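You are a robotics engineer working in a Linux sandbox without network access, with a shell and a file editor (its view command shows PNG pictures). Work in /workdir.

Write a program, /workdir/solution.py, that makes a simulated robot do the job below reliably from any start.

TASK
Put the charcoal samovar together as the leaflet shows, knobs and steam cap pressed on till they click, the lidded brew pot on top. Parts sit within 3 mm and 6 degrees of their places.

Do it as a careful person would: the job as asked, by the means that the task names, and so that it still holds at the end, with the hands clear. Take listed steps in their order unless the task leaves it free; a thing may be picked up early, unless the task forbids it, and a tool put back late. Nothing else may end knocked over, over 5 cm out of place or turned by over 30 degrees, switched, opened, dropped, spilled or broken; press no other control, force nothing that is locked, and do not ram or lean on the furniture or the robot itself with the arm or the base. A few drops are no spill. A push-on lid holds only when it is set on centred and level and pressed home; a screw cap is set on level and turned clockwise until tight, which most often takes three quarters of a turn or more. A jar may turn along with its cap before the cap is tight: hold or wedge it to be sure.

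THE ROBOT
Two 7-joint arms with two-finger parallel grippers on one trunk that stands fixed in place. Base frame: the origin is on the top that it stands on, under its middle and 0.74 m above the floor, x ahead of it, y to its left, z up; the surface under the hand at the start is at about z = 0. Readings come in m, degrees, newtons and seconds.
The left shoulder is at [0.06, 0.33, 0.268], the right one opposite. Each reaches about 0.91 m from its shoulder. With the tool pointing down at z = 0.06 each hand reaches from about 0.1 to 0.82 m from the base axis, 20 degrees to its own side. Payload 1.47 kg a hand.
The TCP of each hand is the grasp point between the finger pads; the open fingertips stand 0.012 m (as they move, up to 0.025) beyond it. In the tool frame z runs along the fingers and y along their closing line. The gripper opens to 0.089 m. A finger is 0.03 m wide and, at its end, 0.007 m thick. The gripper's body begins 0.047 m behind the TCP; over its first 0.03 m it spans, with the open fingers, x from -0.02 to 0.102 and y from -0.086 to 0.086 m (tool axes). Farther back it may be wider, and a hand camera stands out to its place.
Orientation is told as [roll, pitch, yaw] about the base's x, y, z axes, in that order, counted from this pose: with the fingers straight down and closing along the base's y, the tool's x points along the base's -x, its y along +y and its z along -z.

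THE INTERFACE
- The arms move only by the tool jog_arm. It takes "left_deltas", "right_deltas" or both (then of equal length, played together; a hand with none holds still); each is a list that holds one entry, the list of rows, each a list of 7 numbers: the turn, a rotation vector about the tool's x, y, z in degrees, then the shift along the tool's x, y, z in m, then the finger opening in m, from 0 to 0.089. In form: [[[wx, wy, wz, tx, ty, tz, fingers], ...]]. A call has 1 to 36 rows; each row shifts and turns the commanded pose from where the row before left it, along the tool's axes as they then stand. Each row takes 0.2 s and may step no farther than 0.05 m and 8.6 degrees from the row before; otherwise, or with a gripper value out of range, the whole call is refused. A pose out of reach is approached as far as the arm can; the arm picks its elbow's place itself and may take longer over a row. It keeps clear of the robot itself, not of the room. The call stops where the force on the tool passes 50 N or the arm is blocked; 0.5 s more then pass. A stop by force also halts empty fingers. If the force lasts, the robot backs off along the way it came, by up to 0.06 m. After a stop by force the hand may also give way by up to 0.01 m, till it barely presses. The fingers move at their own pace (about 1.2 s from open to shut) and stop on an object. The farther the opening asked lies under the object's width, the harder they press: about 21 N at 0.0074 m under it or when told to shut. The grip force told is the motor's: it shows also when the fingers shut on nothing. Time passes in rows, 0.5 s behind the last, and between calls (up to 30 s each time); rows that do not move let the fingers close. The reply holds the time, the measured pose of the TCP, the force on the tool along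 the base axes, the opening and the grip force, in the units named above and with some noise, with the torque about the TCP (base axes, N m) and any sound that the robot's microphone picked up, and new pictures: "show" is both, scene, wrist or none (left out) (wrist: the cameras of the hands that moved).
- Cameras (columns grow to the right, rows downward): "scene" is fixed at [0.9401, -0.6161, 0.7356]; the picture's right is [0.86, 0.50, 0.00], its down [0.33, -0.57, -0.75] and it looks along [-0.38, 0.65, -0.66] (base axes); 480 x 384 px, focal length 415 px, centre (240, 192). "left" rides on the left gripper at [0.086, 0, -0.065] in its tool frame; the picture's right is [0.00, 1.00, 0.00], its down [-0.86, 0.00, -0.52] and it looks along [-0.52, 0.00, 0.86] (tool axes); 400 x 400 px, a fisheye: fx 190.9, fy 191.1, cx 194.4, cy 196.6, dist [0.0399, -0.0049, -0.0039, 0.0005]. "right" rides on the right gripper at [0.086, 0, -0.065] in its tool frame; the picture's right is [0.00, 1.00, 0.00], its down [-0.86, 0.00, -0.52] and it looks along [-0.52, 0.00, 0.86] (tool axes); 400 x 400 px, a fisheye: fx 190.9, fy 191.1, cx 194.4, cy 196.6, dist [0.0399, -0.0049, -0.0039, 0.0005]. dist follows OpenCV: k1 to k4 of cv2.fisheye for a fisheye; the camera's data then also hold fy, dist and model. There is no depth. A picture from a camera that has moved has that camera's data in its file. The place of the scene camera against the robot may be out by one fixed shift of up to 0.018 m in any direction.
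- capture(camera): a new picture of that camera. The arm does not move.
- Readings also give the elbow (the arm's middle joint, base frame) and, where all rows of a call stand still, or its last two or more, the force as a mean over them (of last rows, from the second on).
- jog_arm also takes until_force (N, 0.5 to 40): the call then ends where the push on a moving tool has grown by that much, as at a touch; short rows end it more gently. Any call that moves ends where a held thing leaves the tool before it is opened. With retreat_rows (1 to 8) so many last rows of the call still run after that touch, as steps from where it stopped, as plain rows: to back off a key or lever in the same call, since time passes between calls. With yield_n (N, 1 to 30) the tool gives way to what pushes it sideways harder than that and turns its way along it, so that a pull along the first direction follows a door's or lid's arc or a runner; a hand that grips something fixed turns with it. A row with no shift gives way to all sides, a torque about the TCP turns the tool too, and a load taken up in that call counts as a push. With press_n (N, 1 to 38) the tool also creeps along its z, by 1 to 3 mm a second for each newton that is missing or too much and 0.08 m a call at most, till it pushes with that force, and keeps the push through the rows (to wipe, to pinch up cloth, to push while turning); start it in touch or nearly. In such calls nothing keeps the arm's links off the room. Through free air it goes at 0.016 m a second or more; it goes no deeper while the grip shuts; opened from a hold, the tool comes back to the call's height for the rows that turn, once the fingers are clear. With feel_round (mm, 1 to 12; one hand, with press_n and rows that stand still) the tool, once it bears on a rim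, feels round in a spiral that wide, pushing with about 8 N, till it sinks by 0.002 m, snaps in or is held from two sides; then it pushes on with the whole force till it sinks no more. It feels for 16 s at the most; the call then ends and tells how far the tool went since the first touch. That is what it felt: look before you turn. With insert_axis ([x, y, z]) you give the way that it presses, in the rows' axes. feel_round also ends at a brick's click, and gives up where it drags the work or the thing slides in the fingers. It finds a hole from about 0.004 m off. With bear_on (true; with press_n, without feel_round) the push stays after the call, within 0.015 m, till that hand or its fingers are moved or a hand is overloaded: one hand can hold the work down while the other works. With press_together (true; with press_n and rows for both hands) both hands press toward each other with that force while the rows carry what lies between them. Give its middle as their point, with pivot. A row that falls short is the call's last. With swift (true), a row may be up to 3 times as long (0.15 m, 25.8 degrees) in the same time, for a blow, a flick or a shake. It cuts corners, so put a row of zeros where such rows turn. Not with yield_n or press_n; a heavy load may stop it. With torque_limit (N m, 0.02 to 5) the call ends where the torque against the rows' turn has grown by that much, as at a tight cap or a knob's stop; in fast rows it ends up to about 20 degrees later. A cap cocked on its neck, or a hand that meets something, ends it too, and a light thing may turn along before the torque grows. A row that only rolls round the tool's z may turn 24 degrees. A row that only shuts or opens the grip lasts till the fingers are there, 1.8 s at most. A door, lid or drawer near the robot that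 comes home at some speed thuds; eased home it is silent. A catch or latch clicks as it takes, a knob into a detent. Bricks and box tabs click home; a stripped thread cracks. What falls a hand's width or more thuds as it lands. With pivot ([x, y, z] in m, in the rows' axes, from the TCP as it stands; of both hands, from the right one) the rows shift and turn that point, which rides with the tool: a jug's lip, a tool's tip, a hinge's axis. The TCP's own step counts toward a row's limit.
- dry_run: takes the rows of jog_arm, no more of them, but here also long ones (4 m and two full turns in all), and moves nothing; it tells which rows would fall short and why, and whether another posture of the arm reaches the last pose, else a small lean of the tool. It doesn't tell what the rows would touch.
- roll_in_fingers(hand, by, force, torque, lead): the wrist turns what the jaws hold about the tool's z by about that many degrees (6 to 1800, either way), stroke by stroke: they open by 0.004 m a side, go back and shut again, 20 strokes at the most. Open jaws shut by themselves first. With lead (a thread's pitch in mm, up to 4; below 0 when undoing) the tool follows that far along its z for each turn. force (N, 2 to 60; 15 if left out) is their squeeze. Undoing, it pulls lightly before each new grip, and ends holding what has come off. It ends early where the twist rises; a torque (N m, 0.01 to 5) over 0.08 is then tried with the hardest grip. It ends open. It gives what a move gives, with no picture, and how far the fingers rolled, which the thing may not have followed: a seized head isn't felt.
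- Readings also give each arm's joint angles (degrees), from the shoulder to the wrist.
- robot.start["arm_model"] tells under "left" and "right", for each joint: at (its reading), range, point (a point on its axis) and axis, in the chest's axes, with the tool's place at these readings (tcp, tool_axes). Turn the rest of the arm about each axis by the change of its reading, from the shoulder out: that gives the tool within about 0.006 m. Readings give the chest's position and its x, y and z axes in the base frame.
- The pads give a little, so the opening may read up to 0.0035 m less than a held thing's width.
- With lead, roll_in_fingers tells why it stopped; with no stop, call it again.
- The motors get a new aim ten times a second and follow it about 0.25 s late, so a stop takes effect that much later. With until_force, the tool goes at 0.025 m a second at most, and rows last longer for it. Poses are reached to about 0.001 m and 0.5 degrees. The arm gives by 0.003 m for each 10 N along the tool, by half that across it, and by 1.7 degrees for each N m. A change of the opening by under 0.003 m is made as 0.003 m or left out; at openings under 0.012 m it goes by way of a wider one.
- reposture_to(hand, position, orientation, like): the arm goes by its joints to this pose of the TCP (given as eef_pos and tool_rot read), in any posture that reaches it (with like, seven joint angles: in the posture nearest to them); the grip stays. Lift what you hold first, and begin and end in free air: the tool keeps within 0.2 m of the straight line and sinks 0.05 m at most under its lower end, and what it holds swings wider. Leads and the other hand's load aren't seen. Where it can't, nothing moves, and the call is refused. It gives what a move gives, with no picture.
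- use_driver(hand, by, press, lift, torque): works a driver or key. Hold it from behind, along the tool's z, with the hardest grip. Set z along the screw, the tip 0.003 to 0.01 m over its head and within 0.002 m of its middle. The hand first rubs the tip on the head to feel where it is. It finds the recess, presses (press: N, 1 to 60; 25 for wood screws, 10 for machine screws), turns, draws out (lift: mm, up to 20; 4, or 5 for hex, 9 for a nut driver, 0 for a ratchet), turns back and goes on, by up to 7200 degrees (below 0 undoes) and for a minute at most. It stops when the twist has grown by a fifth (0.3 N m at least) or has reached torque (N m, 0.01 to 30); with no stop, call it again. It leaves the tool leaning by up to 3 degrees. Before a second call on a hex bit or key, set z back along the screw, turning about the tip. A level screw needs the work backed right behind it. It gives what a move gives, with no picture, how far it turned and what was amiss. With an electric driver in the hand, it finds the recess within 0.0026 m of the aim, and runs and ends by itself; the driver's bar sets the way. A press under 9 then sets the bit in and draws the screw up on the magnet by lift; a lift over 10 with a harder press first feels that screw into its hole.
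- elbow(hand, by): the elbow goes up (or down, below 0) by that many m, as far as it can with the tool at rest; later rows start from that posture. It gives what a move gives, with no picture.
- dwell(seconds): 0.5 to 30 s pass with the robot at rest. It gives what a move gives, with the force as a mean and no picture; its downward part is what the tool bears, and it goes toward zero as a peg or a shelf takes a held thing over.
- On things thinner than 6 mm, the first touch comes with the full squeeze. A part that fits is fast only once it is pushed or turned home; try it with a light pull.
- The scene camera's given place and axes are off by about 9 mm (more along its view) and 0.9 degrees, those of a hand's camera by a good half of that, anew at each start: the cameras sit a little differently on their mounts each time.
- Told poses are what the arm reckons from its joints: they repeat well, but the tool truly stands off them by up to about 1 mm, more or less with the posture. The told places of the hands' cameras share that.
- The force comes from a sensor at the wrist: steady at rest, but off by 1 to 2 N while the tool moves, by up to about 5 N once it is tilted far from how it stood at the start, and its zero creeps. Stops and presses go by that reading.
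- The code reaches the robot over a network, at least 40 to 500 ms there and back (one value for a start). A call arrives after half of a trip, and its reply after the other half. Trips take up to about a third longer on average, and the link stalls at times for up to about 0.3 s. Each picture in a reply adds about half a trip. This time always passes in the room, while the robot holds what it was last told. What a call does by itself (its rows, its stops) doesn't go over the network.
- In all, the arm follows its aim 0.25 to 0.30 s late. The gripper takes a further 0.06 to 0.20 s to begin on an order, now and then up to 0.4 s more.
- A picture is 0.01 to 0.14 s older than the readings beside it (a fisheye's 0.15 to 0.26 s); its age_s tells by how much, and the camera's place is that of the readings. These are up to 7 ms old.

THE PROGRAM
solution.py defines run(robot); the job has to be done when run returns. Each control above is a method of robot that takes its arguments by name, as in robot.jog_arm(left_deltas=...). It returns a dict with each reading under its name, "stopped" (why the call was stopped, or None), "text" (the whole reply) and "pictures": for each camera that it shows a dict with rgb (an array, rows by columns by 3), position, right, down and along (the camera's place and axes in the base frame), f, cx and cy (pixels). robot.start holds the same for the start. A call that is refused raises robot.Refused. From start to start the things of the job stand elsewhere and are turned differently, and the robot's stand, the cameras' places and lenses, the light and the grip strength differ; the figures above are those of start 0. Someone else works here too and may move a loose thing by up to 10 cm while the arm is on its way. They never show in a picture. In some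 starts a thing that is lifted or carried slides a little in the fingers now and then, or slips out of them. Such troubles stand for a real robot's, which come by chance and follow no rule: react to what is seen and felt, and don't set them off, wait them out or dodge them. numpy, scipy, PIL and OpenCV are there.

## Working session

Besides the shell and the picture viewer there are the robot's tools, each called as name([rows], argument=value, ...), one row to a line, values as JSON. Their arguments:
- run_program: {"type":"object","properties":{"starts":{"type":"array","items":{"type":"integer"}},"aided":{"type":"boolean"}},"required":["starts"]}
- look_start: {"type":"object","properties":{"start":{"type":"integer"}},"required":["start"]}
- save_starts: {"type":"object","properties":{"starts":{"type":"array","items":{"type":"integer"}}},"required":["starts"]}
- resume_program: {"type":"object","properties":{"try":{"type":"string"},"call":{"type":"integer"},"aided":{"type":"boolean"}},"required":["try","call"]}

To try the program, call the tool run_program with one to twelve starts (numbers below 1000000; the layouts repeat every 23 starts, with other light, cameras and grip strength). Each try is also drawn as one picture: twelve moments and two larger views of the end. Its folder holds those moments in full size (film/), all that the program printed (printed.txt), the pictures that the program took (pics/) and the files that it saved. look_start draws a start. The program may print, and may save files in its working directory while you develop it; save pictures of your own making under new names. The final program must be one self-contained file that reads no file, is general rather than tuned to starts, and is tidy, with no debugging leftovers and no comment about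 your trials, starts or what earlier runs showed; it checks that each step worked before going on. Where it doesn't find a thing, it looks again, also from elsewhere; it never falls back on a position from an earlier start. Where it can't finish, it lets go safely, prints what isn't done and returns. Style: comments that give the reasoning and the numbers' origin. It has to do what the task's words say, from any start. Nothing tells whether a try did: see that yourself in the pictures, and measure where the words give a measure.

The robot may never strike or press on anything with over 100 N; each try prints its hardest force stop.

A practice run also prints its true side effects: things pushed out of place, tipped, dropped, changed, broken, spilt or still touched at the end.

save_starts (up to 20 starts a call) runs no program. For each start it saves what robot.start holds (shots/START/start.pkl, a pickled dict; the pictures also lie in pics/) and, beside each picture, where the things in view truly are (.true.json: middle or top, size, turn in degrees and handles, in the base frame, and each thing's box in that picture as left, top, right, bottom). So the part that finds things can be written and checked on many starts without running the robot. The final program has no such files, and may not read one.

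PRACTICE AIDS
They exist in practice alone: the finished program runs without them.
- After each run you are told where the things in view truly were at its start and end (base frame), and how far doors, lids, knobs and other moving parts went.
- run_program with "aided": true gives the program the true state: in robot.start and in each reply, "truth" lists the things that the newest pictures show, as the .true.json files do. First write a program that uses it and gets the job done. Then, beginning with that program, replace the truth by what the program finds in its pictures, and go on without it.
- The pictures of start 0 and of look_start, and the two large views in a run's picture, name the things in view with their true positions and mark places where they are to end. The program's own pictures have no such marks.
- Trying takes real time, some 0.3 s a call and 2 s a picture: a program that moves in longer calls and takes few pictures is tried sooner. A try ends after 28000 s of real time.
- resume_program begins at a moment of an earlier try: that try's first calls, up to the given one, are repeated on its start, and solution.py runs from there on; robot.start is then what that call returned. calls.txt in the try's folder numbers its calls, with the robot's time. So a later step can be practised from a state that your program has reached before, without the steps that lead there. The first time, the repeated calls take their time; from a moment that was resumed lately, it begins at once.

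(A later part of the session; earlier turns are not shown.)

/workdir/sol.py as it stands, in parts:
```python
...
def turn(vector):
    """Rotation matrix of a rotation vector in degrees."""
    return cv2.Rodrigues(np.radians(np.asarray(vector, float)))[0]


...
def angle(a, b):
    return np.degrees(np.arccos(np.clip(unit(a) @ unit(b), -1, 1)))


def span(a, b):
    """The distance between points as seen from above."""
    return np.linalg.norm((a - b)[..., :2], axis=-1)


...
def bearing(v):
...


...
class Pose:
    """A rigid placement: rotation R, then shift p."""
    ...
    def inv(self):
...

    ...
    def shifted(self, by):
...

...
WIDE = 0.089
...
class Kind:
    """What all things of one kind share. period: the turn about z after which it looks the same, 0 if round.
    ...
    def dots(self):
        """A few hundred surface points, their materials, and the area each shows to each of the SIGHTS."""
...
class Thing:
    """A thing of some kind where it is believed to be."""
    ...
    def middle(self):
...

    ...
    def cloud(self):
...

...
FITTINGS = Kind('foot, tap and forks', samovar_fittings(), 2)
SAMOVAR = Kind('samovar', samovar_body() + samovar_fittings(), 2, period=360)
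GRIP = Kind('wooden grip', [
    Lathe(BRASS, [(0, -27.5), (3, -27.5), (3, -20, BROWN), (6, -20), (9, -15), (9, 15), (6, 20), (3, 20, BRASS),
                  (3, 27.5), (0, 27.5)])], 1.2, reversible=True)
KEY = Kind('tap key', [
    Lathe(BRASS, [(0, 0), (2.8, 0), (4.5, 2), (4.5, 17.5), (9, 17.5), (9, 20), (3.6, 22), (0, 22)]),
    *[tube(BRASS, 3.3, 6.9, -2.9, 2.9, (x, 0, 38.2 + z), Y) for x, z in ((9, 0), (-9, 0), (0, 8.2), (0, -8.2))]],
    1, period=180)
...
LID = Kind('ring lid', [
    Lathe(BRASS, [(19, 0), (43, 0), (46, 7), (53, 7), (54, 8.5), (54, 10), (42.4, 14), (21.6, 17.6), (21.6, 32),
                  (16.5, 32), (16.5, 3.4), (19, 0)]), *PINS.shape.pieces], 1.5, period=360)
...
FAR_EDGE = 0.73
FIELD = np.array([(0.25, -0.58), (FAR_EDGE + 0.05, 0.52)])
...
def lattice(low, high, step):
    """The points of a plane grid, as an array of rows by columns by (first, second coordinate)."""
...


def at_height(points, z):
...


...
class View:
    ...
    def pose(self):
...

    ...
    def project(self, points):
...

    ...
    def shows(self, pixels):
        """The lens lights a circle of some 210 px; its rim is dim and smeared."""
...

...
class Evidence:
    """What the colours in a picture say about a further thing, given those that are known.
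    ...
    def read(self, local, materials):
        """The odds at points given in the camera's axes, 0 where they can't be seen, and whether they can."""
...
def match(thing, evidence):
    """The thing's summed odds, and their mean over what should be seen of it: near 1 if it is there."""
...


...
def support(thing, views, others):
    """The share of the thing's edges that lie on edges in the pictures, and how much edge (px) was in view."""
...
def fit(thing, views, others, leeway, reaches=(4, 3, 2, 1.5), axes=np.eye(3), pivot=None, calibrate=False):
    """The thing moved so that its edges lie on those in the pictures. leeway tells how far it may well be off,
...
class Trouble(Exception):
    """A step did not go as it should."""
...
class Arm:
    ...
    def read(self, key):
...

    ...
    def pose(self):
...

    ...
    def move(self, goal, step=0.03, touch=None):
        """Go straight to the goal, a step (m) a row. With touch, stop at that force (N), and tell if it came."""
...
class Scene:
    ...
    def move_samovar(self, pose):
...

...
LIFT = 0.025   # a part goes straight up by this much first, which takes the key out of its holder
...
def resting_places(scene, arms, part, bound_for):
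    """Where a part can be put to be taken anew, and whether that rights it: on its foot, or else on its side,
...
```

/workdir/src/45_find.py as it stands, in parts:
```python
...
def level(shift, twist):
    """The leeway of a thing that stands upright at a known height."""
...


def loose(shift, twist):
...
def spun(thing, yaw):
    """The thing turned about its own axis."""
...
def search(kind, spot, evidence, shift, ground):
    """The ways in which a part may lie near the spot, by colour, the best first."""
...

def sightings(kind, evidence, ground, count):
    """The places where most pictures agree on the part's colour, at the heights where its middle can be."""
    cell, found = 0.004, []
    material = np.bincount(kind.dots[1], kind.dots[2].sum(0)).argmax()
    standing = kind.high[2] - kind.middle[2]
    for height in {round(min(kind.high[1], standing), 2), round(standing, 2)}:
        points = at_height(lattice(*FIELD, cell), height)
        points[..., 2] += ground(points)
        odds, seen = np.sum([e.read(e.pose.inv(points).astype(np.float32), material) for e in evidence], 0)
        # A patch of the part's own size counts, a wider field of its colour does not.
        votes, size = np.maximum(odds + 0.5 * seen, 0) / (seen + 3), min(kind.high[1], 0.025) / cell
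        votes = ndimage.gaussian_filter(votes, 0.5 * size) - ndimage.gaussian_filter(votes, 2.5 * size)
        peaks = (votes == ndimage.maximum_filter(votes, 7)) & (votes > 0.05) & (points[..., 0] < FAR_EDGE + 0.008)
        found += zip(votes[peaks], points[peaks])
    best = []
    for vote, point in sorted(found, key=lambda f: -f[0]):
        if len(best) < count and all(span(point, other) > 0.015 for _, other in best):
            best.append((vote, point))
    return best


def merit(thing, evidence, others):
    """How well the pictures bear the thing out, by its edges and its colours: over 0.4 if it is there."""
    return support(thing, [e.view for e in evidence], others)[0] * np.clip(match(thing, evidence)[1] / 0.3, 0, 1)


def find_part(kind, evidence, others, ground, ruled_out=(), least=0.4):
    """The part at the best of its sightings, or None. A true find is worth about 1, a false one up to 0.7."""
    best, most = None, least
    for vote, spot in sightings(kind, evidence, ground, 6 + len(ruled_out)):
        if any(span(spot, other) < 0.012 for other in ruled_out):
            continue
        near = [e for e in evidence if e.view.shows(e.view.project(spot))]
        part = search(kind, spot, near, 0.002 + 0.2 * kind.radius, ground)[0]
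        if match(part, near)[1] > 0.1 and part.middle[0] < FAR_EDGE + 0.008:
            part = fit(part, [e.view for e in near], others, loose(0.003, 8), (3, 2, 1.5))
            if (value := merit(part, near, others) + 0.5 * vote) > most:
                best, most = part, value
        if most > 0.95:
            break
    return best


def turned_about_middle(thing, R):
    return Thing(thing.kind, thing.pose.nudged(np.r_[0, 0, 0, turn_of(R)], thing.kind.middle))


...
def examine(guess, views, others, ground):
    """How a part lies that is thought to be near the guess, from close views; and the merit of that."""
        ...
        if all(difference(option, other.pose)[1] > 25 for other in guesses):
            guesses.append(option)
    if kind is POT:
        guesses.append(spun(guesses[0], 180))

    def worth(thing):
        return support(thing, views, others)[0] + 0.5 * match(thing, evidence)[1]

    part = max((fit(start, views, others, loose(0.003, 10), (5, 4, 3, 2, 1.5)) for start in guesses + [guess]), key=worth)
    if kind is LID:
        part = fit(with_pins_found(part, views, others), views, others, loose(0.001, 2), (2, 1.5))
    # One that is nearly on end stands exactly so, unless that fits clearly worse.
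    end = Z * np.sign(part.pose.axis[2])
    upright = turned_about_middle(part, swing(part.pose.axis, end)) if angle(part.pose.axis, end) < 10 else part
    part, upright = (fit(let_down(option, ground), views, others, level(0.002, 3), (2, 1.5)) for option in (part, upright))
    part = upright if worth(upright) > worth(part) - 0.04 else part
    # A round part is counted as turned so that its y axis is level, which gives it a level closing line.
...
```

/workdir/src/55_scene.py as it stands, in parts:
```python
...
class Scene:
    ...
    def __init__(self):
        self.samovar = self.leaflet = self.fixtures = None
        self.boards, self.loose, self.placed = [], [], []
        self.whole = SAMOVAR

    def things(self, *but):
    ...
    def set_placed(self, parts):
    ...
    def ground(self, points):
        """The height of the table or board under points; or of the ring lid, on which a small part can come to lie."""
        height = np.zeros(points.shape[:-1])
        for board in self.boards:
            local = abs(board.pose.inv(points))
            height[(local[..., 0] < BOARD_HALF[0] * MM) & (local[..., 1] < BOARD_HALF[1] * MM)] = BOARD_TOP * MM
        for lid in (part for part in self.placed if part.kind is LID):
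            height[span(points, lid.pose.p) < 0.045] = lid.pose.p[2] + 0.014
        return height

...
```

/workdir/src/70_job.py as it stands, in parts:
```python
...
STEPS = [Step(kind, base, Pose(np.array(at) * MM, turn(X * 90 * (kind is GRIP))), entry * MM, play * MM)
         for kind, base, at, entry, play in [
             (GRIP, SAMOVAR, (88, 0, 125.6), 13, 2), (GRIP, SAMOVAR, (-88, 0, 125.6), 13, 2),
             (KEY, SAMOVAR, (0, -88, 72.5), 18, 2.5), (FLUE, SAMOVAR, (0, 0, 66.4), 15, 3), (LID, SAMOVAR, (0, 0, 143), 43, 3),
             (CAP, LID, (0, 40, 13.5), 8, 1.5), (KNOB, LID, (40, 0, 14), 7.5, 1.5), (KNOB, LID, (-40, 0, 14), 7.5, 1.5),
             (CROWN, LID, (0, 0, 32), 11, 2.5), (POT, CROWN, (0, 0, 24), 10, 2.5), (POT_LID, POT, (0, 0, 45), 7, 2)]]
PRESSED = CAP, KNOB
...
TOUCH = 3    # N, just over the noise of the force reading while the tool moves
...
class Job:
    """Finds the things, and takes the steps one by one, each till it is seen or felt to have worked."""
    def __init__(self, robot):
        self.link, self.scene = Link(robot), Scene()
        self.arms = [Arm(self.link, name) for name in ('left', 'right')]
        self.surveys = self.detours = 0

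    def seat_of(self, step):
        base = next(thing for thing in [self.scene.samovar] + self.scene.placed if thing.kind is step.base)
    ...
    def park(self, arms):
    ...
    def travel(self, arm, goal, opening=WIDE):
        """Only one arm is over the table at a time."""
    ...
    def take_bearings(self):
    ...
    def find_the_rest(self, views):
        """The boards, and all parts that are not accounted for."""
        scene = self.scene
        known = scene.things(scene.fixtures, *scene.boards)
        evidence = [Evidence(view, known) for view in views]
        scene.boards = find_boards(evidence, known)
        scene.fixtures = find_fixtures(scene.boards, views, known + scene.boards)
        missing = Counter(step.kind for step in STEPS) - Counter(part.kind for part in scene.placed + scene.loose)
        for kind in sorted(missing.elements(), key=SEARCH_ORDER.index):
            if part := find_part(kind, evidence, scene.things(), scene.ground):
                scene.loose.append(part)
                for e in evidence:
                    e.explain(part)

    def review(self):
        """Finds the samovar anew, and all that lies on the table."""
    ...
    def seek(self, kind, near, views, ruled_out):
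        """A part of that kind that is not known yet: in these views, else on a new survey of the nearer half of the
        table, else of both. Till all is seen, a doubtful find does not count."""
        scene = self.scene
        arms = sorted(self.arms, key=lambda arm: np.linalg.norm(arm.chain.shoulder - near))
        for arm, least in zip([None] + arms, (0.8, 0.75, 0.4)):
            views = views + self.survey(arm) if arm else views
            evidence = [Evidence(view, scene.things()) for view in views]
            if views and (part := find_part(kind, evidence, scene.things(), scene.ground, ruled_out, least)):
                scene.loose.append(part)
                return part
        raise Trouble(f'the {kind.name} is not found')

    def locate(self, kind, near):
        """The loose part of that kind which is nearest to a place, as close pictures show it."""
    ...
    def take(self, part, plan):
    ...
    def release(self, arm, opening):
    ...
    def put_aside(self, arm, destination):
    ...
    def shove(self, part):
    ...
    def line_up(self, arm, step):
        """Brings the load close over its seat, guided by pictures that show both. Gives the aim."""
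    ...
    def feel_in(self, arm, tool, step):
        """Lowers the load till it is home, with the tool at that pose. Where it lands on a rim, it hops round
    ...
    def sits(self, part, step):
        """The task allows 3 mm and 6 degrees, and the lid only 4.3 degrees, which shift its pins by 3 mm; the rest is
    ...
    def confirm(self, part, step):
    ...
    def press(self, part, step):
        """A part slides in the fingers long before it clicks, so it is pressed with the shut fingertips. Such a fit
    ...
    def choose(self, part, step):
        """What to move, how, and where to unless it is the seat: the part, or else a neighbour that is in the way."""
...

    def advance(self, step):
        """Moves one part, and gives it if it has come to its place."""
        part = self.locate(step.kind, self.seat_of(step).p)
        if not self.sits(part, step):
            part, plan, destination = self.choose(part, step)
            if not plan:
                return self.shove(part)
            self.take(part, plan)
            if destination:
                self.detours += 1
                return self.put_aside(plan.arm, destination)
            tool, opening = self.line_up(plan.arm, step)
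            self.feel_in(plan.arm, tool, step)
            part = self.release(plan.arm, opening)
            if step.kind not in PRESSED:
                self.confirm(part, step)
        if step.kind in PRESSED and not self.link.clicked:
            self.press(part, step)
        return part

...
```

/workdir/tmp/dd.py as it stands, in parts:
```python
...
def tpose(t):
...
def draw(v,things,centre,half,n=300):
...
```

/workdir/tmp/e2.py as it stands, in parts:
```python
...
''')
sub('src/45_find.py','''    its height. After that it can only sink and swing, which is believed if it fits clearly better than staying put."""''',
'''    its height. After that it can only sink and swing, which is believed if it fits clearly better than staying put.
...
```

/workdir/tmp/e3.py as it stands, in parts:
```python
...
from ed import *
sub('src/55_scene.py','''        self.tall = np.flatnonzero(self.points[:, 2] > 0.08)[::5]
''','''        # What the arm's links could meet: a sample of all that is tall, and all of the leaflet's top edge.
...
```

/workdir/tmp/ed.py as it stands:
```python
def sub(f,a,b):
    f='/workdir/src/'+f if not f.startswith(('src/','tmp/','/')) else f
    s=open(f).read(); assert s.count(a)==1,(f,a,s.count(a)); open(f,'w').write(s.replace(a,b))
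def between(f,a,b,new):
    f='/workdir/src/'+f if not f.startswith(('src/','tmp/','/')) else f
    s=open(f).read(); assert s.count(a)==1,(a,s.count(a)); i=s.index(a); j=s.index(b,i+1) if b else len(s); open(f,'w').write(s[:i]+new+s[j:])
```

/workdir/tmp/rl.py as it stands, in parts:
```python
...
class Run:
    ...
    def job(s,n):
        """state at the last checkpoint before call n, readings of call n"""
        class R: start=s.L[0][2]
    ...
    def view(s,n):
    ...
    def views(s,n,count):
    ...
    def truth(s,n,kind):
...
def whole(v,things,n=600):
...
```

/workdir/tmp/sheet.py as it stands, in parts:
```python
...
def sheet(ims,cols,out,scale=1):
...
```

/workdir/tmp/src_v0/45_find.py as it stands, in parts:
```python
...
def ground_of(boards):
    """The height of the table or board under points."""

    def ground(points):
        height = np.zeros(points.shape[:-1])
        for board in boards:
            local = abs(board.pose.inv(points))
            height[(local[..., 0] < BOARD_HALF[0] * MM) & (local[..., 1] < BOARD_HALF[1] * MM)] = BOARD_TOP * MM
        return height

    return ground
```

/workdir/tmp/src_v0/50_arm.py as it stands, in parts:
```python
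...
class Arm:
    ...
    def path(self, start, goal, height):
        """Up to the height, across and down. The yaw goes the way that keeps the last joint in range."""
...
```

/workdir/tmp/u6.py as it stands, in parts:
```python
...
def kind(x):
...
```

```bash
cd /workdir; cp -r src tmp/src_025; cat > tmp/e1.py <<'EOF'
import sys; sys.path.insert(0,'tmp')
from ed import *
sub('55_scene.py','''        """The height of the table or board under points; or of the ring lid, on which a small part can come to lie."""''','''        """The height of the table or board under points."""''')
sub('55_scene.py','''        for lid in (part for part in self.placed if part.kind is LID):
            height[span(points, lid.pose.p) < 0.045] = lid.pose.p[2] + 0.014
''','')
between('45_find.py','def sightings(','def merit(','''def sightings(kind, evidence, scene, count):
    """The places where most pictures agree on the part's colour: at the heights where its middle can be on the
    table, and, as it may have fallen there, anywhere in or on the samovar."""
    cell, found = 0.004, []
    material = np.bincount(kind.dots[1], kind.dots[2].sum(0)).argmax()
    standing = kind.high[2] - kind.middle[2]
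    table, axis = at_height(lattice(*FIELD, cell), 0), scene.samovar.pose.p[:2]
    layers = [table + Z * (scene.ground(table)[..., None] + height)
              for height in {round(min(kind.high[1], standing), 2), round(standing, 2)}]
    if scene.shaken:
        layers += [at_height(lattice(axis - 0.12, axis + 0.12, cell), z) for z in np.arange(0.1, scene.top + 0.04, 0.012)]
    for points in layers:
        odds, seen = np.sum([e.read(e.pose.inv(points).astype(np.float32), material) for e in evidence], 0)
        # A patch of the part's own size counts, a wider field of its colour does not.
        votes, size = np.maximum(odds + 0.5 * seen, 0) / (seen + 3), min(kind.high[1], 0.025) / cell
        votes = ndimage.gaussian_filter(votes, 0.5 * size) - ndimage.gaussian_filter(votes, 2.5 * size)
        peaks = (votes == ndimage.maximum_filter(votes, 7)) & (votes > 0.05) & (points[..., 0] < FAR_EDGE + 0.008)
        found += zip(votes[peaks], points[peaks])
    best = []
    for vote, point in sorted(found, key=lambda f: -f[0]):
        if len(best) < count and all(np.linalg.norm((point - other) * (1, 1, 0.3)) > 0.015 for _, other in best):
            best.append((vote, point))
    return best


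''')
between('45_find.py','def find_part(','def turned_about_middle(','''def find_part(kind, evidence, scene, ruled_out=(), least=0.4):
    """The part at the best of its sightings, or None. A true find is worth about 1, a false one up to 0.7."""
    best, most, others = None, least, scene.things()
    for vote, spot in sightings(kind, evidence, scene, 6 + len(ruled_out)):
        if any(np.linalg.norm(spot - other) < 0.015 for other in ruled_out):
            continue
        near = [e for e in evidence if e.view.shows(e.view.project(spot))]
        part = search(kind, spot, near, 0.002 + 0.2 * kind.radius, scene.ground if spot[2] < 0.09 else None)[0]
        if match(part, near)[1] > 0.1 and part.middle[0] < FAR_EDGE + 0.008:
            part = fit(part, [e.view for e in near], others, loose(0.003, 8), (3, 2, 1.5))
            if (value := merit(part, near, others) + 0.5 * vote) > most:
                best, most = part, value
        if most > 0.95:
            break
    return best


''')
sub('55_scene.py','''        self.whole = SAMOVAR
''','''        self.whole, self.shaken = SAMOVAR, False
''')
sub('70_job.py','find_part(kind, evidence, scene.things(), scene.ground)','find_part(kind, evidence, scene)')
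sub('70_job.py','find_part(kind, evidence, scene.things(), scene.ground, ruled_out, least)','find_part(kind, evidence, scene, ruled_out, least)')
EOF
./py tmp/e1.py; ./build.sh; cat > tmp/h2.py <<'EOF'
from rl import *
import time
np.set_printoptions(precision=1,suppress=True)
r=Run('025_start87'); j=r.job(325); sc=j.scene; sc.loose=[p for p in sc.loose if p.kind is not LID]; sc.shaken=True
ims=[]
for n,c in((438,3),(349,6),(362,12)):
    V=r.views(n,c); t0=time.time(); E=[Evidence(v,sc.things()) for v in V]
    print([(round(float(v),2),p*1e3) for v,p in sightings(LID,E,sc,6)])
    p=find_part(LID,E,sc,least=0); print(time.time()-t0,p and (p.middle*1e3,angle(p.pose.axis,Z),merit(p,E,sc.things()),match(p,E),support(p,V,sc.things())))
    if c==3:
        q,m=examine(p,V,sc.things(),sc.ground); print('examine',q.middle*1e3,angle(q.pose.axis,Z),m)
        ims+=[draw(v,[q],q.middle,.09,500) for v in V]
        sc.loose.append(q); 
        print(j.choose(q,STEPS[4])); sc.loose.remove(q)
sheet(ims,3,'tmp/a.png')
EOF
./py tmp/h2.py
```

```text
[(0.52, array([548.8,  48.1, 196. ])), (0.45, array([568.8,  60.1, 172. ])), (0.43, array([532.8,  48.1, 172. ])), (0.35, array([516.8,  84.1, 148. ])), (0.28, array([556.8, 104.1, 124. ])), (0.19, array([592.8,  12.1, 100. ]))]
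4.363421440124512 (array([544. ,  72.7, 168.9]), np.float64(32.6081946939815), np.float64(0.6684025478625236), (np.float64(0.23101510460899677), np.float64(0.6365444097053223)), (np.float64(0.6684025478625236), np.float64(1245.041698162638)))
examine [544.   72.8 168.9] 32.811173776382375 0.6878683541051486
(<sol.Thing object at 0x7fcb928c7a10>, Plan(cost=np.float64(0.3393904591443587), arm=<sol.Arm object at 0x7fcb9733e3c0>, grasp=Grasp(pose=<sol.Pose object at 0x7fcb928c2d50>, width=0.0432, cost=0.0), opening=0.0632, placing=Placing(cost=np.float64(0.20398292726367834), pose=<sol.Pose object at 0x7fcb928c7c50>, opening=0.0552)), None)
[(0.51, array([580.8,  60.1, 172. ])), (0.47, array([536.8,  44.1, 148. ])), (0.4, array([528.8,  28.1, 136. ])), (0.33, array([564.8,  60.1, 196. ])), (0.28, array([536.8,  96.1, 136. ])), (0.27, array([496.8,  48.1, 124. ]))]
6.978548288345337 (array([550.5,  66.5, 171.8]), np.float64(25.633481654509932), np.float64(0.2854656137410161), (np.float64(0.379727053273682), np.float64(0.5807258732150051)), (np.float64(0.2854656137410161), np.float64(1633.134241732266)))
[(0.51, array([576.8,  60.1, 172. ])), (0.35, array([544.8,  48.1, 148. ])), (0.32, array([560.8,  64.1, 196. ])), (0.3, array([536.8,  96.1, 136. ])), (0.27, array([556.8, 100.1, 148. ])), (0.24, array([496.8,  52.1, 124. ]))]
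11.009732484817505 (array([549.9,  66.1, 170.9]), np.float64(21.66925170823623), np.float64(0.24130099649223816), (np.float64(0.3711770333027582), np.float64(0.5669947800822621)), (np.float64(0.24130099649223816), np.float64(1720.0043012968563)))
```

```bash
cd /workdir; cat > tmp/h2.py <<'EOF'
from rl import *
import time
np.set_printoptions(precision=1,suppress=True)
r=Run('025_start87'); j=r.job(325); sc=j.scene; sc.loose=[p for p in sc.loose if p.kind is not LID]; sc.shaken=True
ims=[]
for n,c in((438,3),(349,6),(362,6),(362,12),(375,6)):
    V=r.views(n,c); t0=time.time(); E=[Evidence(v,sc.things()) for v in V]; print(n,c)
    for v,spot in sightings(LID,E,sc,4):
        near=[e for e in E if e.view.shows(e.view.project(spot))]; W=[e.view for e in near]
        p=search(LID,spot,near,.002+.2*LID.radius,None)[0]; out=[f'{v:.2f}',p.middle*1e3,round(angle(p.pose.axis,Z)),'%.2f'%match(p,near)[1]]
        for lw,re in((loose(.003,8),(3,2,1.5)),(loose(.003,10),(5,4,3,2,1.5)),(loose(.006,10),(8,6,5,4,3,2,1.5))):
            q=fit(p,W,sc.things(),lw,re); out+=['|',q.middle*1e3,round(angle(q.pose.axis,Z)),'%.2f'%merit(q,near,sc.things())]
        print('  ',*out)
EOF
./py tmp/h2.py
```

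```text
438 3
   0.52 [544.7  69.3 174.3] 26 0.62 | [544.7  69.8 172.3] 31 0.34 | [544.   72.8 168.9] 33 0.65 | [544.   72.8 168.9] 33 0.65
   0.45 [544.   67.6 171.7] 25 0.62 | [543.9  70.1 169.4] 27 0.41 | [544.   72.8 168.9] 33 0.65 | [544.   72.8 168.9] 33 0.65
   0.43 [544.7  69.9 172.6] 26 0.64 | [544.   72.7 168.9] 33 0.67 | [544.   72.8 168.9] 33 0.67 | [544.   72.8 168.9] 33 0.67
   0.35 [532.9  60.6 163.1] 40 0.54 | [531.9  61.1 163.2] 39 0.20 | [530.   61.2 164.1] 34 0.24 | [529.9  61.8 164.4] 35 0.24
349 6
   0.51 [552.2  67.  172.5] 22 0.60 | [550.5  66.5 171.8] 26 0.29 | [549.4  68.3 170.6] 28 0.32 | [546.7  71.4 168.5] 33 0.59
   0.47 [549.8  64.2 168. ] 16 0.61 | [549.4  65.7 168.9] 19 0.22 | [547.2  70.3 169.1] 32 0.50 | [546.7  71.4 168.5] 33 0.59
   0.40 [548.3  68.  159.8] 22 0.57 | [548.1  69.  161.5] 24 0.29 | [546.8  71.2 168.3] 33 0.60 | [546.7  71.3 168.5] 33 0.61
   0.33 [565.3  59.2 206.8] 76 0.50 | [565.2  59.3 206.8] 75 0.11 | [564.7  59.9 207.7] 75 0.12 | [564.2  60.5 206.5] 72 0.12
362 6
   0.26 [535.7  51.8 196.9] 113 0.46 | [535.6  52.  197.2] 114 0.19 | [535.7  51.7 197.5] 117 0.19 | [537.3  50.8 194.8] 119 0.29
   0.25 [363.4 343.3  19.1] 172 0.57 | [363.7 343.   18.1] 173 0.41 | [363.7 343.   18.1] 173 0.40 | [364.1 343.1  17.6] 172 0.41
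   0.24 [468.8 140.1 127.8] 83 0.65 | [469.2 140.3 127.7] 83 0.21 | [469.3 140.4 127.8] 82 0.20 | [469.8 140.7 127.6] 83 0.21
   0.23 [489.9 106.9 148. ] 85 0.57 | [489.6 106.9 148.3] 85 0.12 | [489.6 106.8 148.3] 86 0.11 | [492.1 109.8 150.4] 83 0.29
362 12
   0.51 [550.4  63.7 169.7] 17 0.60 | [549.9  66.1 170.9] 22 0.23 | [549.3  67.8 170.8] 28 0.32 | [546.7  71.3 168.5] 33 0.59
   0.35 [549.   65.3 170.7] 23 0.60 | [549.2  66.7 171.4] 26 0.31 | [546.7  71.2 168.5] 33 0.57 | [546.8  71.3 168.5] 33 0.58
   0.32 [562.5  53.  193.9] 73 0.51 | [562.4  53.  194.3] 73 0.13 | [562.6  53.1 193.7] 72 0.13 | [562.1  52.6 195.6] 68 0.16
   0.30 [551.3  79.9 163.2] 47 0.52 | [551.6  79.5 162.7] 45 0.19 | [551.1  77.8 163.9] 41 0.23 | [546.7  71.4 168.5] 33 0.59
375 6
   0.45 [545.3  78.7 166.1] 43 0.51 | [545.2  74.9 165.9] 39 0.32 | [546.1  71.4 168.9] 33 0.65 | [546.1  71.4 168.9] 33 0.65
   0.44 [547.8  64.9 159.2] 158 0.55 | [548.2  62.2 159.5] 152 0.37 | [547.8  64.2 157.9] 147 0.46 | [547.8  64.2 157.9] 146 0.46
   0.43 [541.2  80.5 171.8] 46 0.48 | [542.2  75.9 170. ] 38 0.32 | [544.4  74.1 172.2] 35 0.45 | [546.3  71.2 169.1] 33 0.66
   0.43 [544.9  70.2 171.6] 25 0.61 | [545.6  70.1 171.9] 28 0.33 | [546.3  71.2 169.1] 33 0.67 | [546.3  71.2 169.1] 33 0.67
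```

```bash
cd /workdir; cat tmp/y3.py; cat tmp/st.py; cat dev.sh tmp/sm.sh
```

```text
from bd import *
import time
np.set_printoptions(precision=1,suppress=True)
for name in sys.argv[1:] or RUNS:
    r,j,V,T=survey_of(name); n0=min(r.M)
    for arm in j.arms:
        h=arm.name; arm.camera.mount=Pose(); t0=time.process_time()
        caps=[k for k in range(n0+1) if r.L[k][0]=='capture' and r.L[k][1]['camera']==h]; near=[r.view(k) for k in caps[-5:]]; wide=[r.view(k) for k in caps[-11:-5]]
        tp=tpose(r.truth(caps[-1],SAMOVAR)[0])
        s=find_samovar(SAMOVAR,near,[],tp.p+(.005,-.007,0),calibrate=True)
        s=fit(s,near+wide,[],level(.003,2),(4,3,2,2,1.5,1.5),calibrate=True)
        print(name,h,(s.pose.p-tp.p)*1e3,'yaw %.1f'%bearing((tp.R.T@s.pose.R)[:,0]),'%.2f'%Job.bears_out(s,near,[]),'%.0fs'%(time.process_time()-t0),flush=True)
    if len(sys.argv)>1 or 1:
        sc=j.scene; old=[b.pose.p for b in sc.boards]; sc.samovar=s; sc.loose=[]; j.find_the_rest([r.view(k) for h in ('left','right') for k in [k for k in range(n0+1) if r.L[k][0]=='capture' and r.L[k][1]['camera']==h][-11:-5]])
        print('    boards',[min(np.linalg.norm(b.pose.p[:2]-u['centre'][:2]) for u in T.values())*1e3//1 for b in sc.boards],'fixtures %.2f'%support(sc.fixtures,V,sc.things(sc.fixtures))[0],'parts',[(p.kind.name[-4:],round(min([np.linalg.norm(p.middle-u['centre']) for k in range(n0) if r.L[k][0]=='capture' for u in r.truth(k,p.kind)]+[9])*1e3)) for p in sc.loose],flush=True)
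"""stress test of the planner: one part fallen somewhere"""
from pt import *
from scipy.spatial import ConvexHull
COM={KEY:.0276,LID:.012,CROWN:.019,POT:.026,POT_LID:.009,KNOB:.011,CAP:.009}
def rest(kind,rng):
    P=kind.cloud[ConvexHull(kind.cloud).vertices]-Z*COM.get(kind,kind.middle[2]); u=unit(rng.normal(size=3))
    for s in [.25]*15+[.08]*30+[.02]*30+[.004]*30:
        U=unit(u+s*rng.normal(size=(30,3))); U[0]=u; u=U[(-U@P.T).max(1).argmin()]
    return turn(Z*rng.uniform(0,360))@swing(u,Z)
def case(st,k,seed):
    rng=np.random.default_rng(seed); sc=scene_of(st,rng); link=FakeLink(st)
    job=Job.__new__(Job); job.link=link; job.scene=sc; job.arms=[Arm(link,n) for n in('left','right')]
    for a in job.arms: setpose(a,a.berth)
    for step in STEPS[:k+1]:
        part=next((p for p in sc.loose if p.kind is step.kind),None)
        if part: sc.loose.remove(part); home=part.middle
        else: part=Thing(step.kind,Pose()); home=sc.samovar.pose.p
        if step is not STEPS[k]: part.pose=job.seat_of(step); sc.set_placed(sc.placed+[part])
    kind=part.kind; tree=KDTree(np.vstack([t.cloud for t in sc.things()]))
    while True:
        R=rest(kind,rng); c=home+(sc.samovar.pose.p-home)*rng.uniform(0,1)+rng.normal(size=3)*.05
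        part.pose=Pose(at_height(c,.1)-R@kind.middle,R); drop(part,sc)
        g=sc.ground(part.cloud)
        if .33<part.middle[0]<.725 and abs(part.middle[1])<.5 and g.min()==g.max() and tree.query(part.cloud)[0].min()>.001: break
    sc.loose.append(part); return job,part,step
def solve(job,mine,step):
    sc=job.scene; out=[]; job.locate=lambda kind,near:min((p for p in sc.loose if p.kind is kind),key=lambda p:np.linalg.norm(p.middle-near))
    for k in range(6):
        job.detours=k
        part,plan,dest=job.choose(mine,step)
        if not plan:
            t=time.time()
            try: arm,tool,stroke=plan_shove(sc,job.arms,part)
            except Trouble: return False,out+['STUCK']
            out.append(f'S>{arm.name[0]}{np.linalg.norm(stroke)*1e3:.0f}/{lean(tool.R):.0f}[{time.time()-t:.0f}s]'); part.pose=part.pose.shifted(stroke-.012*unit(stroke)); continue
        pick=part.pose@plan.grasp.pose; put=plan.placing.pose@plan.grasp.pose
        out.append(f"{'N>' if part is not mine else 'R>' if dest else ''}{plan.arm.name[0]}{plan.cost:.1f}/w{plan.grasp.width*1e3:.0f}/{lean(pick.R):.0f}/{lean(put.R):.0f}/t{angle(plan.placing.pose.axis,Z):.0f}")
        if not dest: return True,out
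        part.pose=plan.placing.pose; tl=angle(part.pose.axis,Z)
        if tl<30 or(tl>150 and part.kind.reversible): part.pose=turned_about_middle(part,swing(part.pose.axis,Z*np.sign(part.pose.axis[2]))).pose
        elif tl>105: part.pose=turned_about_middle(part,swing(part.pose.axis,unit(at_height(part.pose.axis,-0.12 if part.kind is CAP else 0.1)))).pose
        drop(part,sc)
    return False,out+['LOOP']
if __name__=='__main__':
    for k in map(int,sys.argv[1].split(',')):
        for seed in range(int(sys.argv[2]),int(sys.argv[3])):
            st=(seed*7+k)%23; job,part,step=case(st,k,seed); t0=time.time(); sc=job.scene
            d=f"{k} {seed} L{st} {part.kind.name} at {(part.middle*1e3).round()} sam {span(part.middle,sc.samovar.pose.p)*1e3:.0f} tilt {angle(part.pose.axis,Z):.0f}"
            ok,out=solve(job,part,step); print('OK  ' if ok else 'FAIL',d,' '.join(out),'%.0fs'%(time.time()-t0),flush=True)
#!/bin/bash
cd /workdir; ./build.sh; cat sol.py tmp/harness.py > solution.py
#!/bin/bash
# short account of runs: only what is out of the ordinary
for d in "$@"; do echo "== $d"; grep -E "Trying|Giving|HEARD|SOUGHT|REFOUND|REVIEW|ASIDE|sits False|track False|touch 8|Traceback|Error|no click|not clear|END|harness" $d/printed.txt | cut -c1-150 | awk '/HEARD snap/{n++; next} {print} END{print "snaps", n}'; done
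```

```bash
cd /workdir; cat > tmp/e1.py <<'EOF'
import sys; sys.path.insert(0,'tmp')
from ed import *
sub('45_find.py','''    if scene.shaken:
        layers += [''','''    layers += [''')
sub('55_scene.py','self.whole, self.shaken = SAMOVAR, False','self.whole = SAMOVAR')
sub('45_find.py','''def merit(thing,''','''def pin_down(part, views, others):
    """Colour places a part to a few mm, but a large one that lies on the samovar, brass on brass, only to 1 cm."""
    if part.aloft and part.kind.radius > 0.025:
        part = fit(part, views, others, loose(0.006, 10), (8, 6, 5))
    return fit(part, views, others, loose(0.003, 10), (5, 4, 3, 2, 1.5))


def merit(thing,''')
sub('45_find.py','''part = fit(part, [e.view for e in near], others, loose(0.003, 8), (3, 2, 1.5))''','''part = pin_down(part, [e.view for e in near], others)''')
sub('45_find.py','''max((fit(start, views, others, loose(0.003, 10), (5, 4, 3, 2, 1.5)) for start in guesses + [guess]), key=worth)''','''max((pin_down(start, views, others) for start in guesses + [guess]), key=worth)''')

sub('70_job.py','''        self.surveys = self.detours = 0

''','''        self.done, self.shaken = {}, False  # the part of each step that is done; if there was trouble since their check
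        self.surveys = self.detours = self.doubts = 0

    @property
    def open_steps(self):
        return [step for step in STEPS if step not in self.done]

''')
between('70_job.py','    def advance(self, step):',None,'''    def book(self, part, step):
        """A seated part is level at its seat's height. Sight errs as much as the hand, so the part counts as halfway
        between where it was seen and where it belongs; that also keeps errors from adding up in the stack."""
        seat = self.seat_of(step)
        yaw = (bearing(seat.R.T @ part.pose.R[:, 0]) + 90) % 180 - 90 if step.kind.period else 0
        part.pose = Pose(at_height((part.middle + seat.p) / 2, seat.p[2]), turn(Z * yaw / 2) @ seat.R)
        self.scene.loose.remove(part)
        self.done[step] = part
        self.scene.set_placed(list(self.done.values()))

    def check_over(self):
        """A fall or a bump may unseat what nothing holds down: the grips, the key and the top of the stack.
        Each of these steps is open again till its part is seen to sit."""
        done = [step for step in STEPS if step in self.done]
        for step in done:
            if step.kind in (GRIP, KEY) or step is done[-1] and step.kind not in PRESSED:
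                part = self.done.pop(step)
                self.scene.set_placed(list(self.done.values()))
                self.scene.loose.append(part)
                self.confirm(part, step)
                self.book(part, step)
        self.shaken = False

    def advance(self, step):
        """Moves one part: to its place if that can be done, else so that it can be done next."""
        part = self.locate(step.kind, self.seat_of(step).p)
        if self.shaken and not part.aloft:
            self.check_over()
        if not self.sits(part, step):
            part, plan, destination = self.choose(part, step)
            if not plan:
                return self.shove(part)
            self.take(part, plan)
            if destination:
                self.detours += 1
                return self.put_aside(plan.arm, destination)
            tool, opening = self.line_up(plan.arm, step)
            self.feel_in(plan.arm, tool, step)
            part = self.release(plan.arm, opening)
            if step.kind not in PRESSED:
                self.confirm(part, step)
        if step.kind in PRESSED and not self.link.clicked:
            self.press(part, step)
            if not self.link.clicked:
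                print(f'The {step.kind.name} was pressed hard, but no click was heard.')
        self.book(part, step)
        self.link.clicked, self.detours, self.doubts = False, 0, 0

    def free_hands(self):
        """A part that was lost is first looked for under the hand: in its seat, on the samovar or on the table.
        One that is still held is put down on a board, or failing that where it was taken."""
        scene = self.scene
        for arm in self.arms:
            if arm.load and not arm.gripping:
                part, seat, arm.load = arm.held, self.seat_of(self.open_steps[0]), None
                over_body = span(part.cloud, scene.samovar.pose.p).min() < 0.052
                fall = max((part.cloud[:, 2] - (scene.top if over_body else scene.ground(part.cloud))).min(), 0)
                scene.loose.append(Thing(part.kind, seat if span(part.middle, seat.p) < 0.015 else part.pose.shifted(-Z * fall)))
            if arm.load:
                places = resting_places(scene, [arm], arm.held, scene.samovar.pose.p)
                if destination := next((place for place, _ in places if place.best(arm, arm.grasp)), None):
                    self.put_aside(arm, destination)
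                else:
                    self.travel(arm, arm.taken_at.shifted(Z * LIFT))
                    arm.move(arm.taken_at, 0.002, TOUCH)
                    self.release(arm, min(arm.load_width + 0.01, WIDE))

    def work(self):
        """Goes on with the first open step till none is left and all is seen to sit. After a surprise, and after every
        third other trouble, the whole table is looked over."""
        tries = Counter()
        while tries[step := next(iter(self.open_steps), None)] < 30:
            tries[step] += 1
            try:
                self.free_hands()
                if self.doubts >= 3:
                    self.doubts = 0
                    self.review()
                if not step:
                    return self.check_over()
                self.advance(step)
            except Trouble as trouble:
                print(f'Trying again: {trouble}.')
                self.doubts += 3 if isinstance(trouble, Surprise) else 1
                self.shaken, self.detours = True, 0
        raise Trouble('too many tries')


def run(robot):
    job = Job(robot)
    try:
        job.take_bearings()
        job.work()
    except Trouble as trouble:
        print(f'Giving up: {trouble}. Not in place:', ', '.join(step.kind.name for step in job.open_steps) or 'nothing')
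    try:
        job.free_hands()
        job.park(job.arms)
    except Trouble as trouble:
        print(f'The hands are not clear: {trouble}.')
''')
EOF
./py tmp/e1.py; ./build.sh; cat > tmp/h3.py <<'EOF'
from rl import *
np.set_printoptions(precision=2,suppress=True)
r=Run('025_start87'); j=r.job(325); sc=j.scene; sc.loose=[p for p in sc.loose if p.kind is not LID]
for n in (438,549,659):
    V=r.views(n,3); others=sc.things(sc.samovar,*sc.placed)
    for yaw in range(0,360,90):
        o=fit(spun(sc.assembly,yaw),V,others,level(.002,3),(5,3,2)); s,l=support(Thing(FITTINGS,o.pose),V,others+[o]); print(n,yaw,'%.2f %.0f %.0f'%(s,l,(s-.3)*l),np.array(support(o,V,others)),np.array(match(o,[Evidence(v,others,o.middle,o.kind.radius) for v in V])))
EOF
./py tmp/h3.py; ./py tmp/h2.py | head -3; grep -h REFOUND runs/0*/printed.txt | cut -c1-150 | head -20
```

```text
438 0 0.41 354 39 [   0.44 4166.06] [0.28 0.47]
438 90 0.25 407 -20 [   0.3  4218.23] [0.13 0.21]
438 180 0.41 356 39 [   0.36 4108.59] [0.27 0.43]
438 270 0.24 406 -24 [   0.29 4309.63] [0.16 0.26]
549 0 0.47 411 68 [   0.43 4370.66] [0.33 0.51]
549 90 0.28 411 -9 [   0.29 4284.22] [0.18 0.28]
549 180 0.46 415 67 [   0.37 4287.94] [0.27 0.44]
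549 270 0.29 415 -2 [   0.29 4334.96] [0.16 0.25]
659 0 0.39 370 32 [   0.43 4162.79] [0.28 0.47]
659 90 0.26 407 -18 [   0.29 4205.39] [0.15 0.25]
659 180 0.39 374 32 [   0.36 4108.52] [0.27 0.44]
659 270 0.26 408 -17 [   0.29 4309.67] [0.18 0.27]
438 3
   0.52 [544.7  69.3 174.3] 26 0.62 | [544.7  69.8 172.3] 31 0.34 | [544.   72.8 168.9] 33 0.65 | [544.   72.8 168.9] 33 0.65
   0.45 [544.   67.6 171.7] 25 0.62 | [543.9  70.1 169.4] 27 0.41 | [544.   72.8 168.9] 33 0.65 | [544.   72.8 168.9] 33 0.65
[ 249   582s] REFOUND [582.5  58.2  -0. ] [[0.55, 4107.82], [0.45, 402.51]] d[-0.1 -0.2 -0. ] yaw-0.7
[ 426  1036s] REFOUND [582.2  58.1  -0. ] [[0.38, 3597.22], [0.44, 395.57]] d[-0.4 -0.2 -0. ] yaw-0.6
[ 538  1418s] REFOUND [584.1  54.2   0. ] [[0.48, 3896.76], [0.51, 440.99]] d[0.4 0.3 0. ] yaw0.1
[ 622  1666s] REFOUND [583.   54.4  -0. ] [[0.45, 3609.76], [0.46, 397.71]] d[-0.7 -0.1 -0. ] yaw-0.9
[ 665  1825s] REFOUND [582.8  54.5  -0. ] [[0.45, 3618.68], [0.45, 395.26]] d[-0.9  0.  -0. ] yaw-1.0
[ 708  1985s] REFOUND [582.8  54.5  -0. ] [[0.44, 3616.71], [0.42, 394.95]] d[-0.9  0.1 -0. ] yaw-0.7
[ 776  2236s] REFOUND [582.9  54.5   0. ] [[0.45, 3627.25], [0.44, 393.58]] d[-1.   0.1  0. ] yaw-0.8
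[ 705  1301s] REFOUND [427.5   6.9   0. ] [[0.55, 2722.32], [0.59, 351.54]] d[-2.5 -0.8  0. ] yaw1.9
[  96   168s] REFOUND [572.4 -80.2   0. ] [[0.62, 3403.81], [0.48, 584.88]] d[ 0.4 -0.8  0. ] yaw0.3
[ 180   312s] REFOUND [524.5 -46.8  -0. ] [[0.67, 3488.98], [0.64, 599.95]] d[-0.4  0.4 -0. ] yaw-0.4
[ 343   637s] REFOUND [526.  -46.8   0. ] [[0.72, 3651.31], [0.67, 503.48]] d[1.1 0.4 0. ] yaw-0.4
[ 411   787s] REFOUND [525.7 -46.8  -0. ] [[0.73, 3655.79], [0.67, 507.69]] d[ 0.8  0.5 -0. ] yaw-0.4
[ 479   930s] REFOUND [526.  -46.7   0. ] [[0.72, 3651.68], [0.69, 508.51]] d[1.  0.6 0. ] yaw-0.4
[ 547  1078s] REFOUND [526.  -46.6   0. ] [[0.73, 3651.54], [0.71, 506.9]] d[1.1 0.7 0. ] yaw-0.5
[ 615  1226s] REFOUND [526. -47.   0.] [[0.72, 3644.19], [0.69, 505.83]] d[1.1 0.3 0. ] yaw-0.4
[ 683  1369s] REFOUND [525.9 -46.9   0. ] [[0.73, 3654.68], [0.68, 508.63]] d[1.  0.4 0. ] yaw-0.5
[ 144   284s] REFOUND [524.3 -52.4   0. ] [[0.69, 3569.17], [0.65, 566.47]] d[-1.5 -0.1  0. ] yaw0.0
[ 116   237s] REFOUND [506.2 -78.   -0. ] [[0.71, 3342.46], [0.66, 569.62]] d[-0.3 -2.4 -0. ] yaw-0.3
[ 184   397s] REFOUND [506.1 -77.8   0. ] [[0.7, 3345.88], [0.63, 566.13]] d[-0.4 -2.2  0. ] yaw-0.3
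[ 252   555s] REFOUND [505.8 -77.7   0. ] [[0.69, 3343.19], [0.62, 566.2]] d[-0.7 -2.1  0. ] yaw-0.3
```

```bash
cd /workdir; cat > tmp/h3.py <<'EOF'
from rl import *
import re
np.set_printoptions(precision=2,suppress=True)
for d in sorted(glob.glob('runs/02[1-5]*')):
    ns=[int(l[1:5]) for l in open(d+'/printed.txt') if 'REFOUND' in l][:3]
    if not ns: continue
    r=Run(d[5:])
    for n in ns:
        try: j=r.job(n+1)
        except Exception as e: print(d,n,e); continue
        sc=j.scene; sc.loose=[p for p in sc.loose if p.kind is not LID]
        if r.L[min(n,len(r.L)-1)][0]!='capture': continue
        t=r.truth(n,SAMOVAR)
        if not t: continue
        sc.move_samovar(tpose(t[0]))
        V=r.views(n,3); others=sc.things(sc.samovar,*sc.placed); F=Kind('',sc.whole.shape.pieces[1:],2); a=[];b=[]
        for yaw in range(0,360,90):
            o=fit(spun(sc.assembly,yaw),V,others,level(.002,3),(5,3,2))
            for K,out in((FITTINGS,a),(F,b)):
                s,l=support(Thing(K,o.pose),V,others+[o]); out.append(int((s-.3)*l))
        print(d,n,len(sc.placed),a,b)
EOF
./py tmp/h3.py
```

```text
runs/024_start79 116 0 [203, 3, 156, 0] [203, 3, 156, 0]
runs/024_start79 184 0 [186, 10, 140, 8] [186, 10, 140, 8]
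runs/024_start79 252 0 [182, 10, 141, 4] [182, 10, 141, 4]
runs/024_start87 454 2 [143, 9, 89, 19] [150, 1, 96, 12]
runs/024_start87 614 2 [134, 1, 89, 10] [142, -5, 96, 3]
runs/024_start87 852 2 [132, 9, 86, 18] [142, 1, 98, 10]
runs/025_start73 138 0 [181, 0, 110, 8] [181, 0, 110, 8]
runs/025_start73 206 0 [188, -1, 122, 12] [188, -1, 122, 12]
runs/025_start73 274 0 [193, 8, 122, 19] [193, 8, 122, 19]
runs/025_start87 438 4 [39, -19, 38, -20] [39, -41, -5, -53]
runs/025_start87 549 4 [69, -6, 67, -4] [61, -29, 19, -47]
runs/025_start87 659 4 [30, -18, 30, -17] [29, -35, -3, -50]
```

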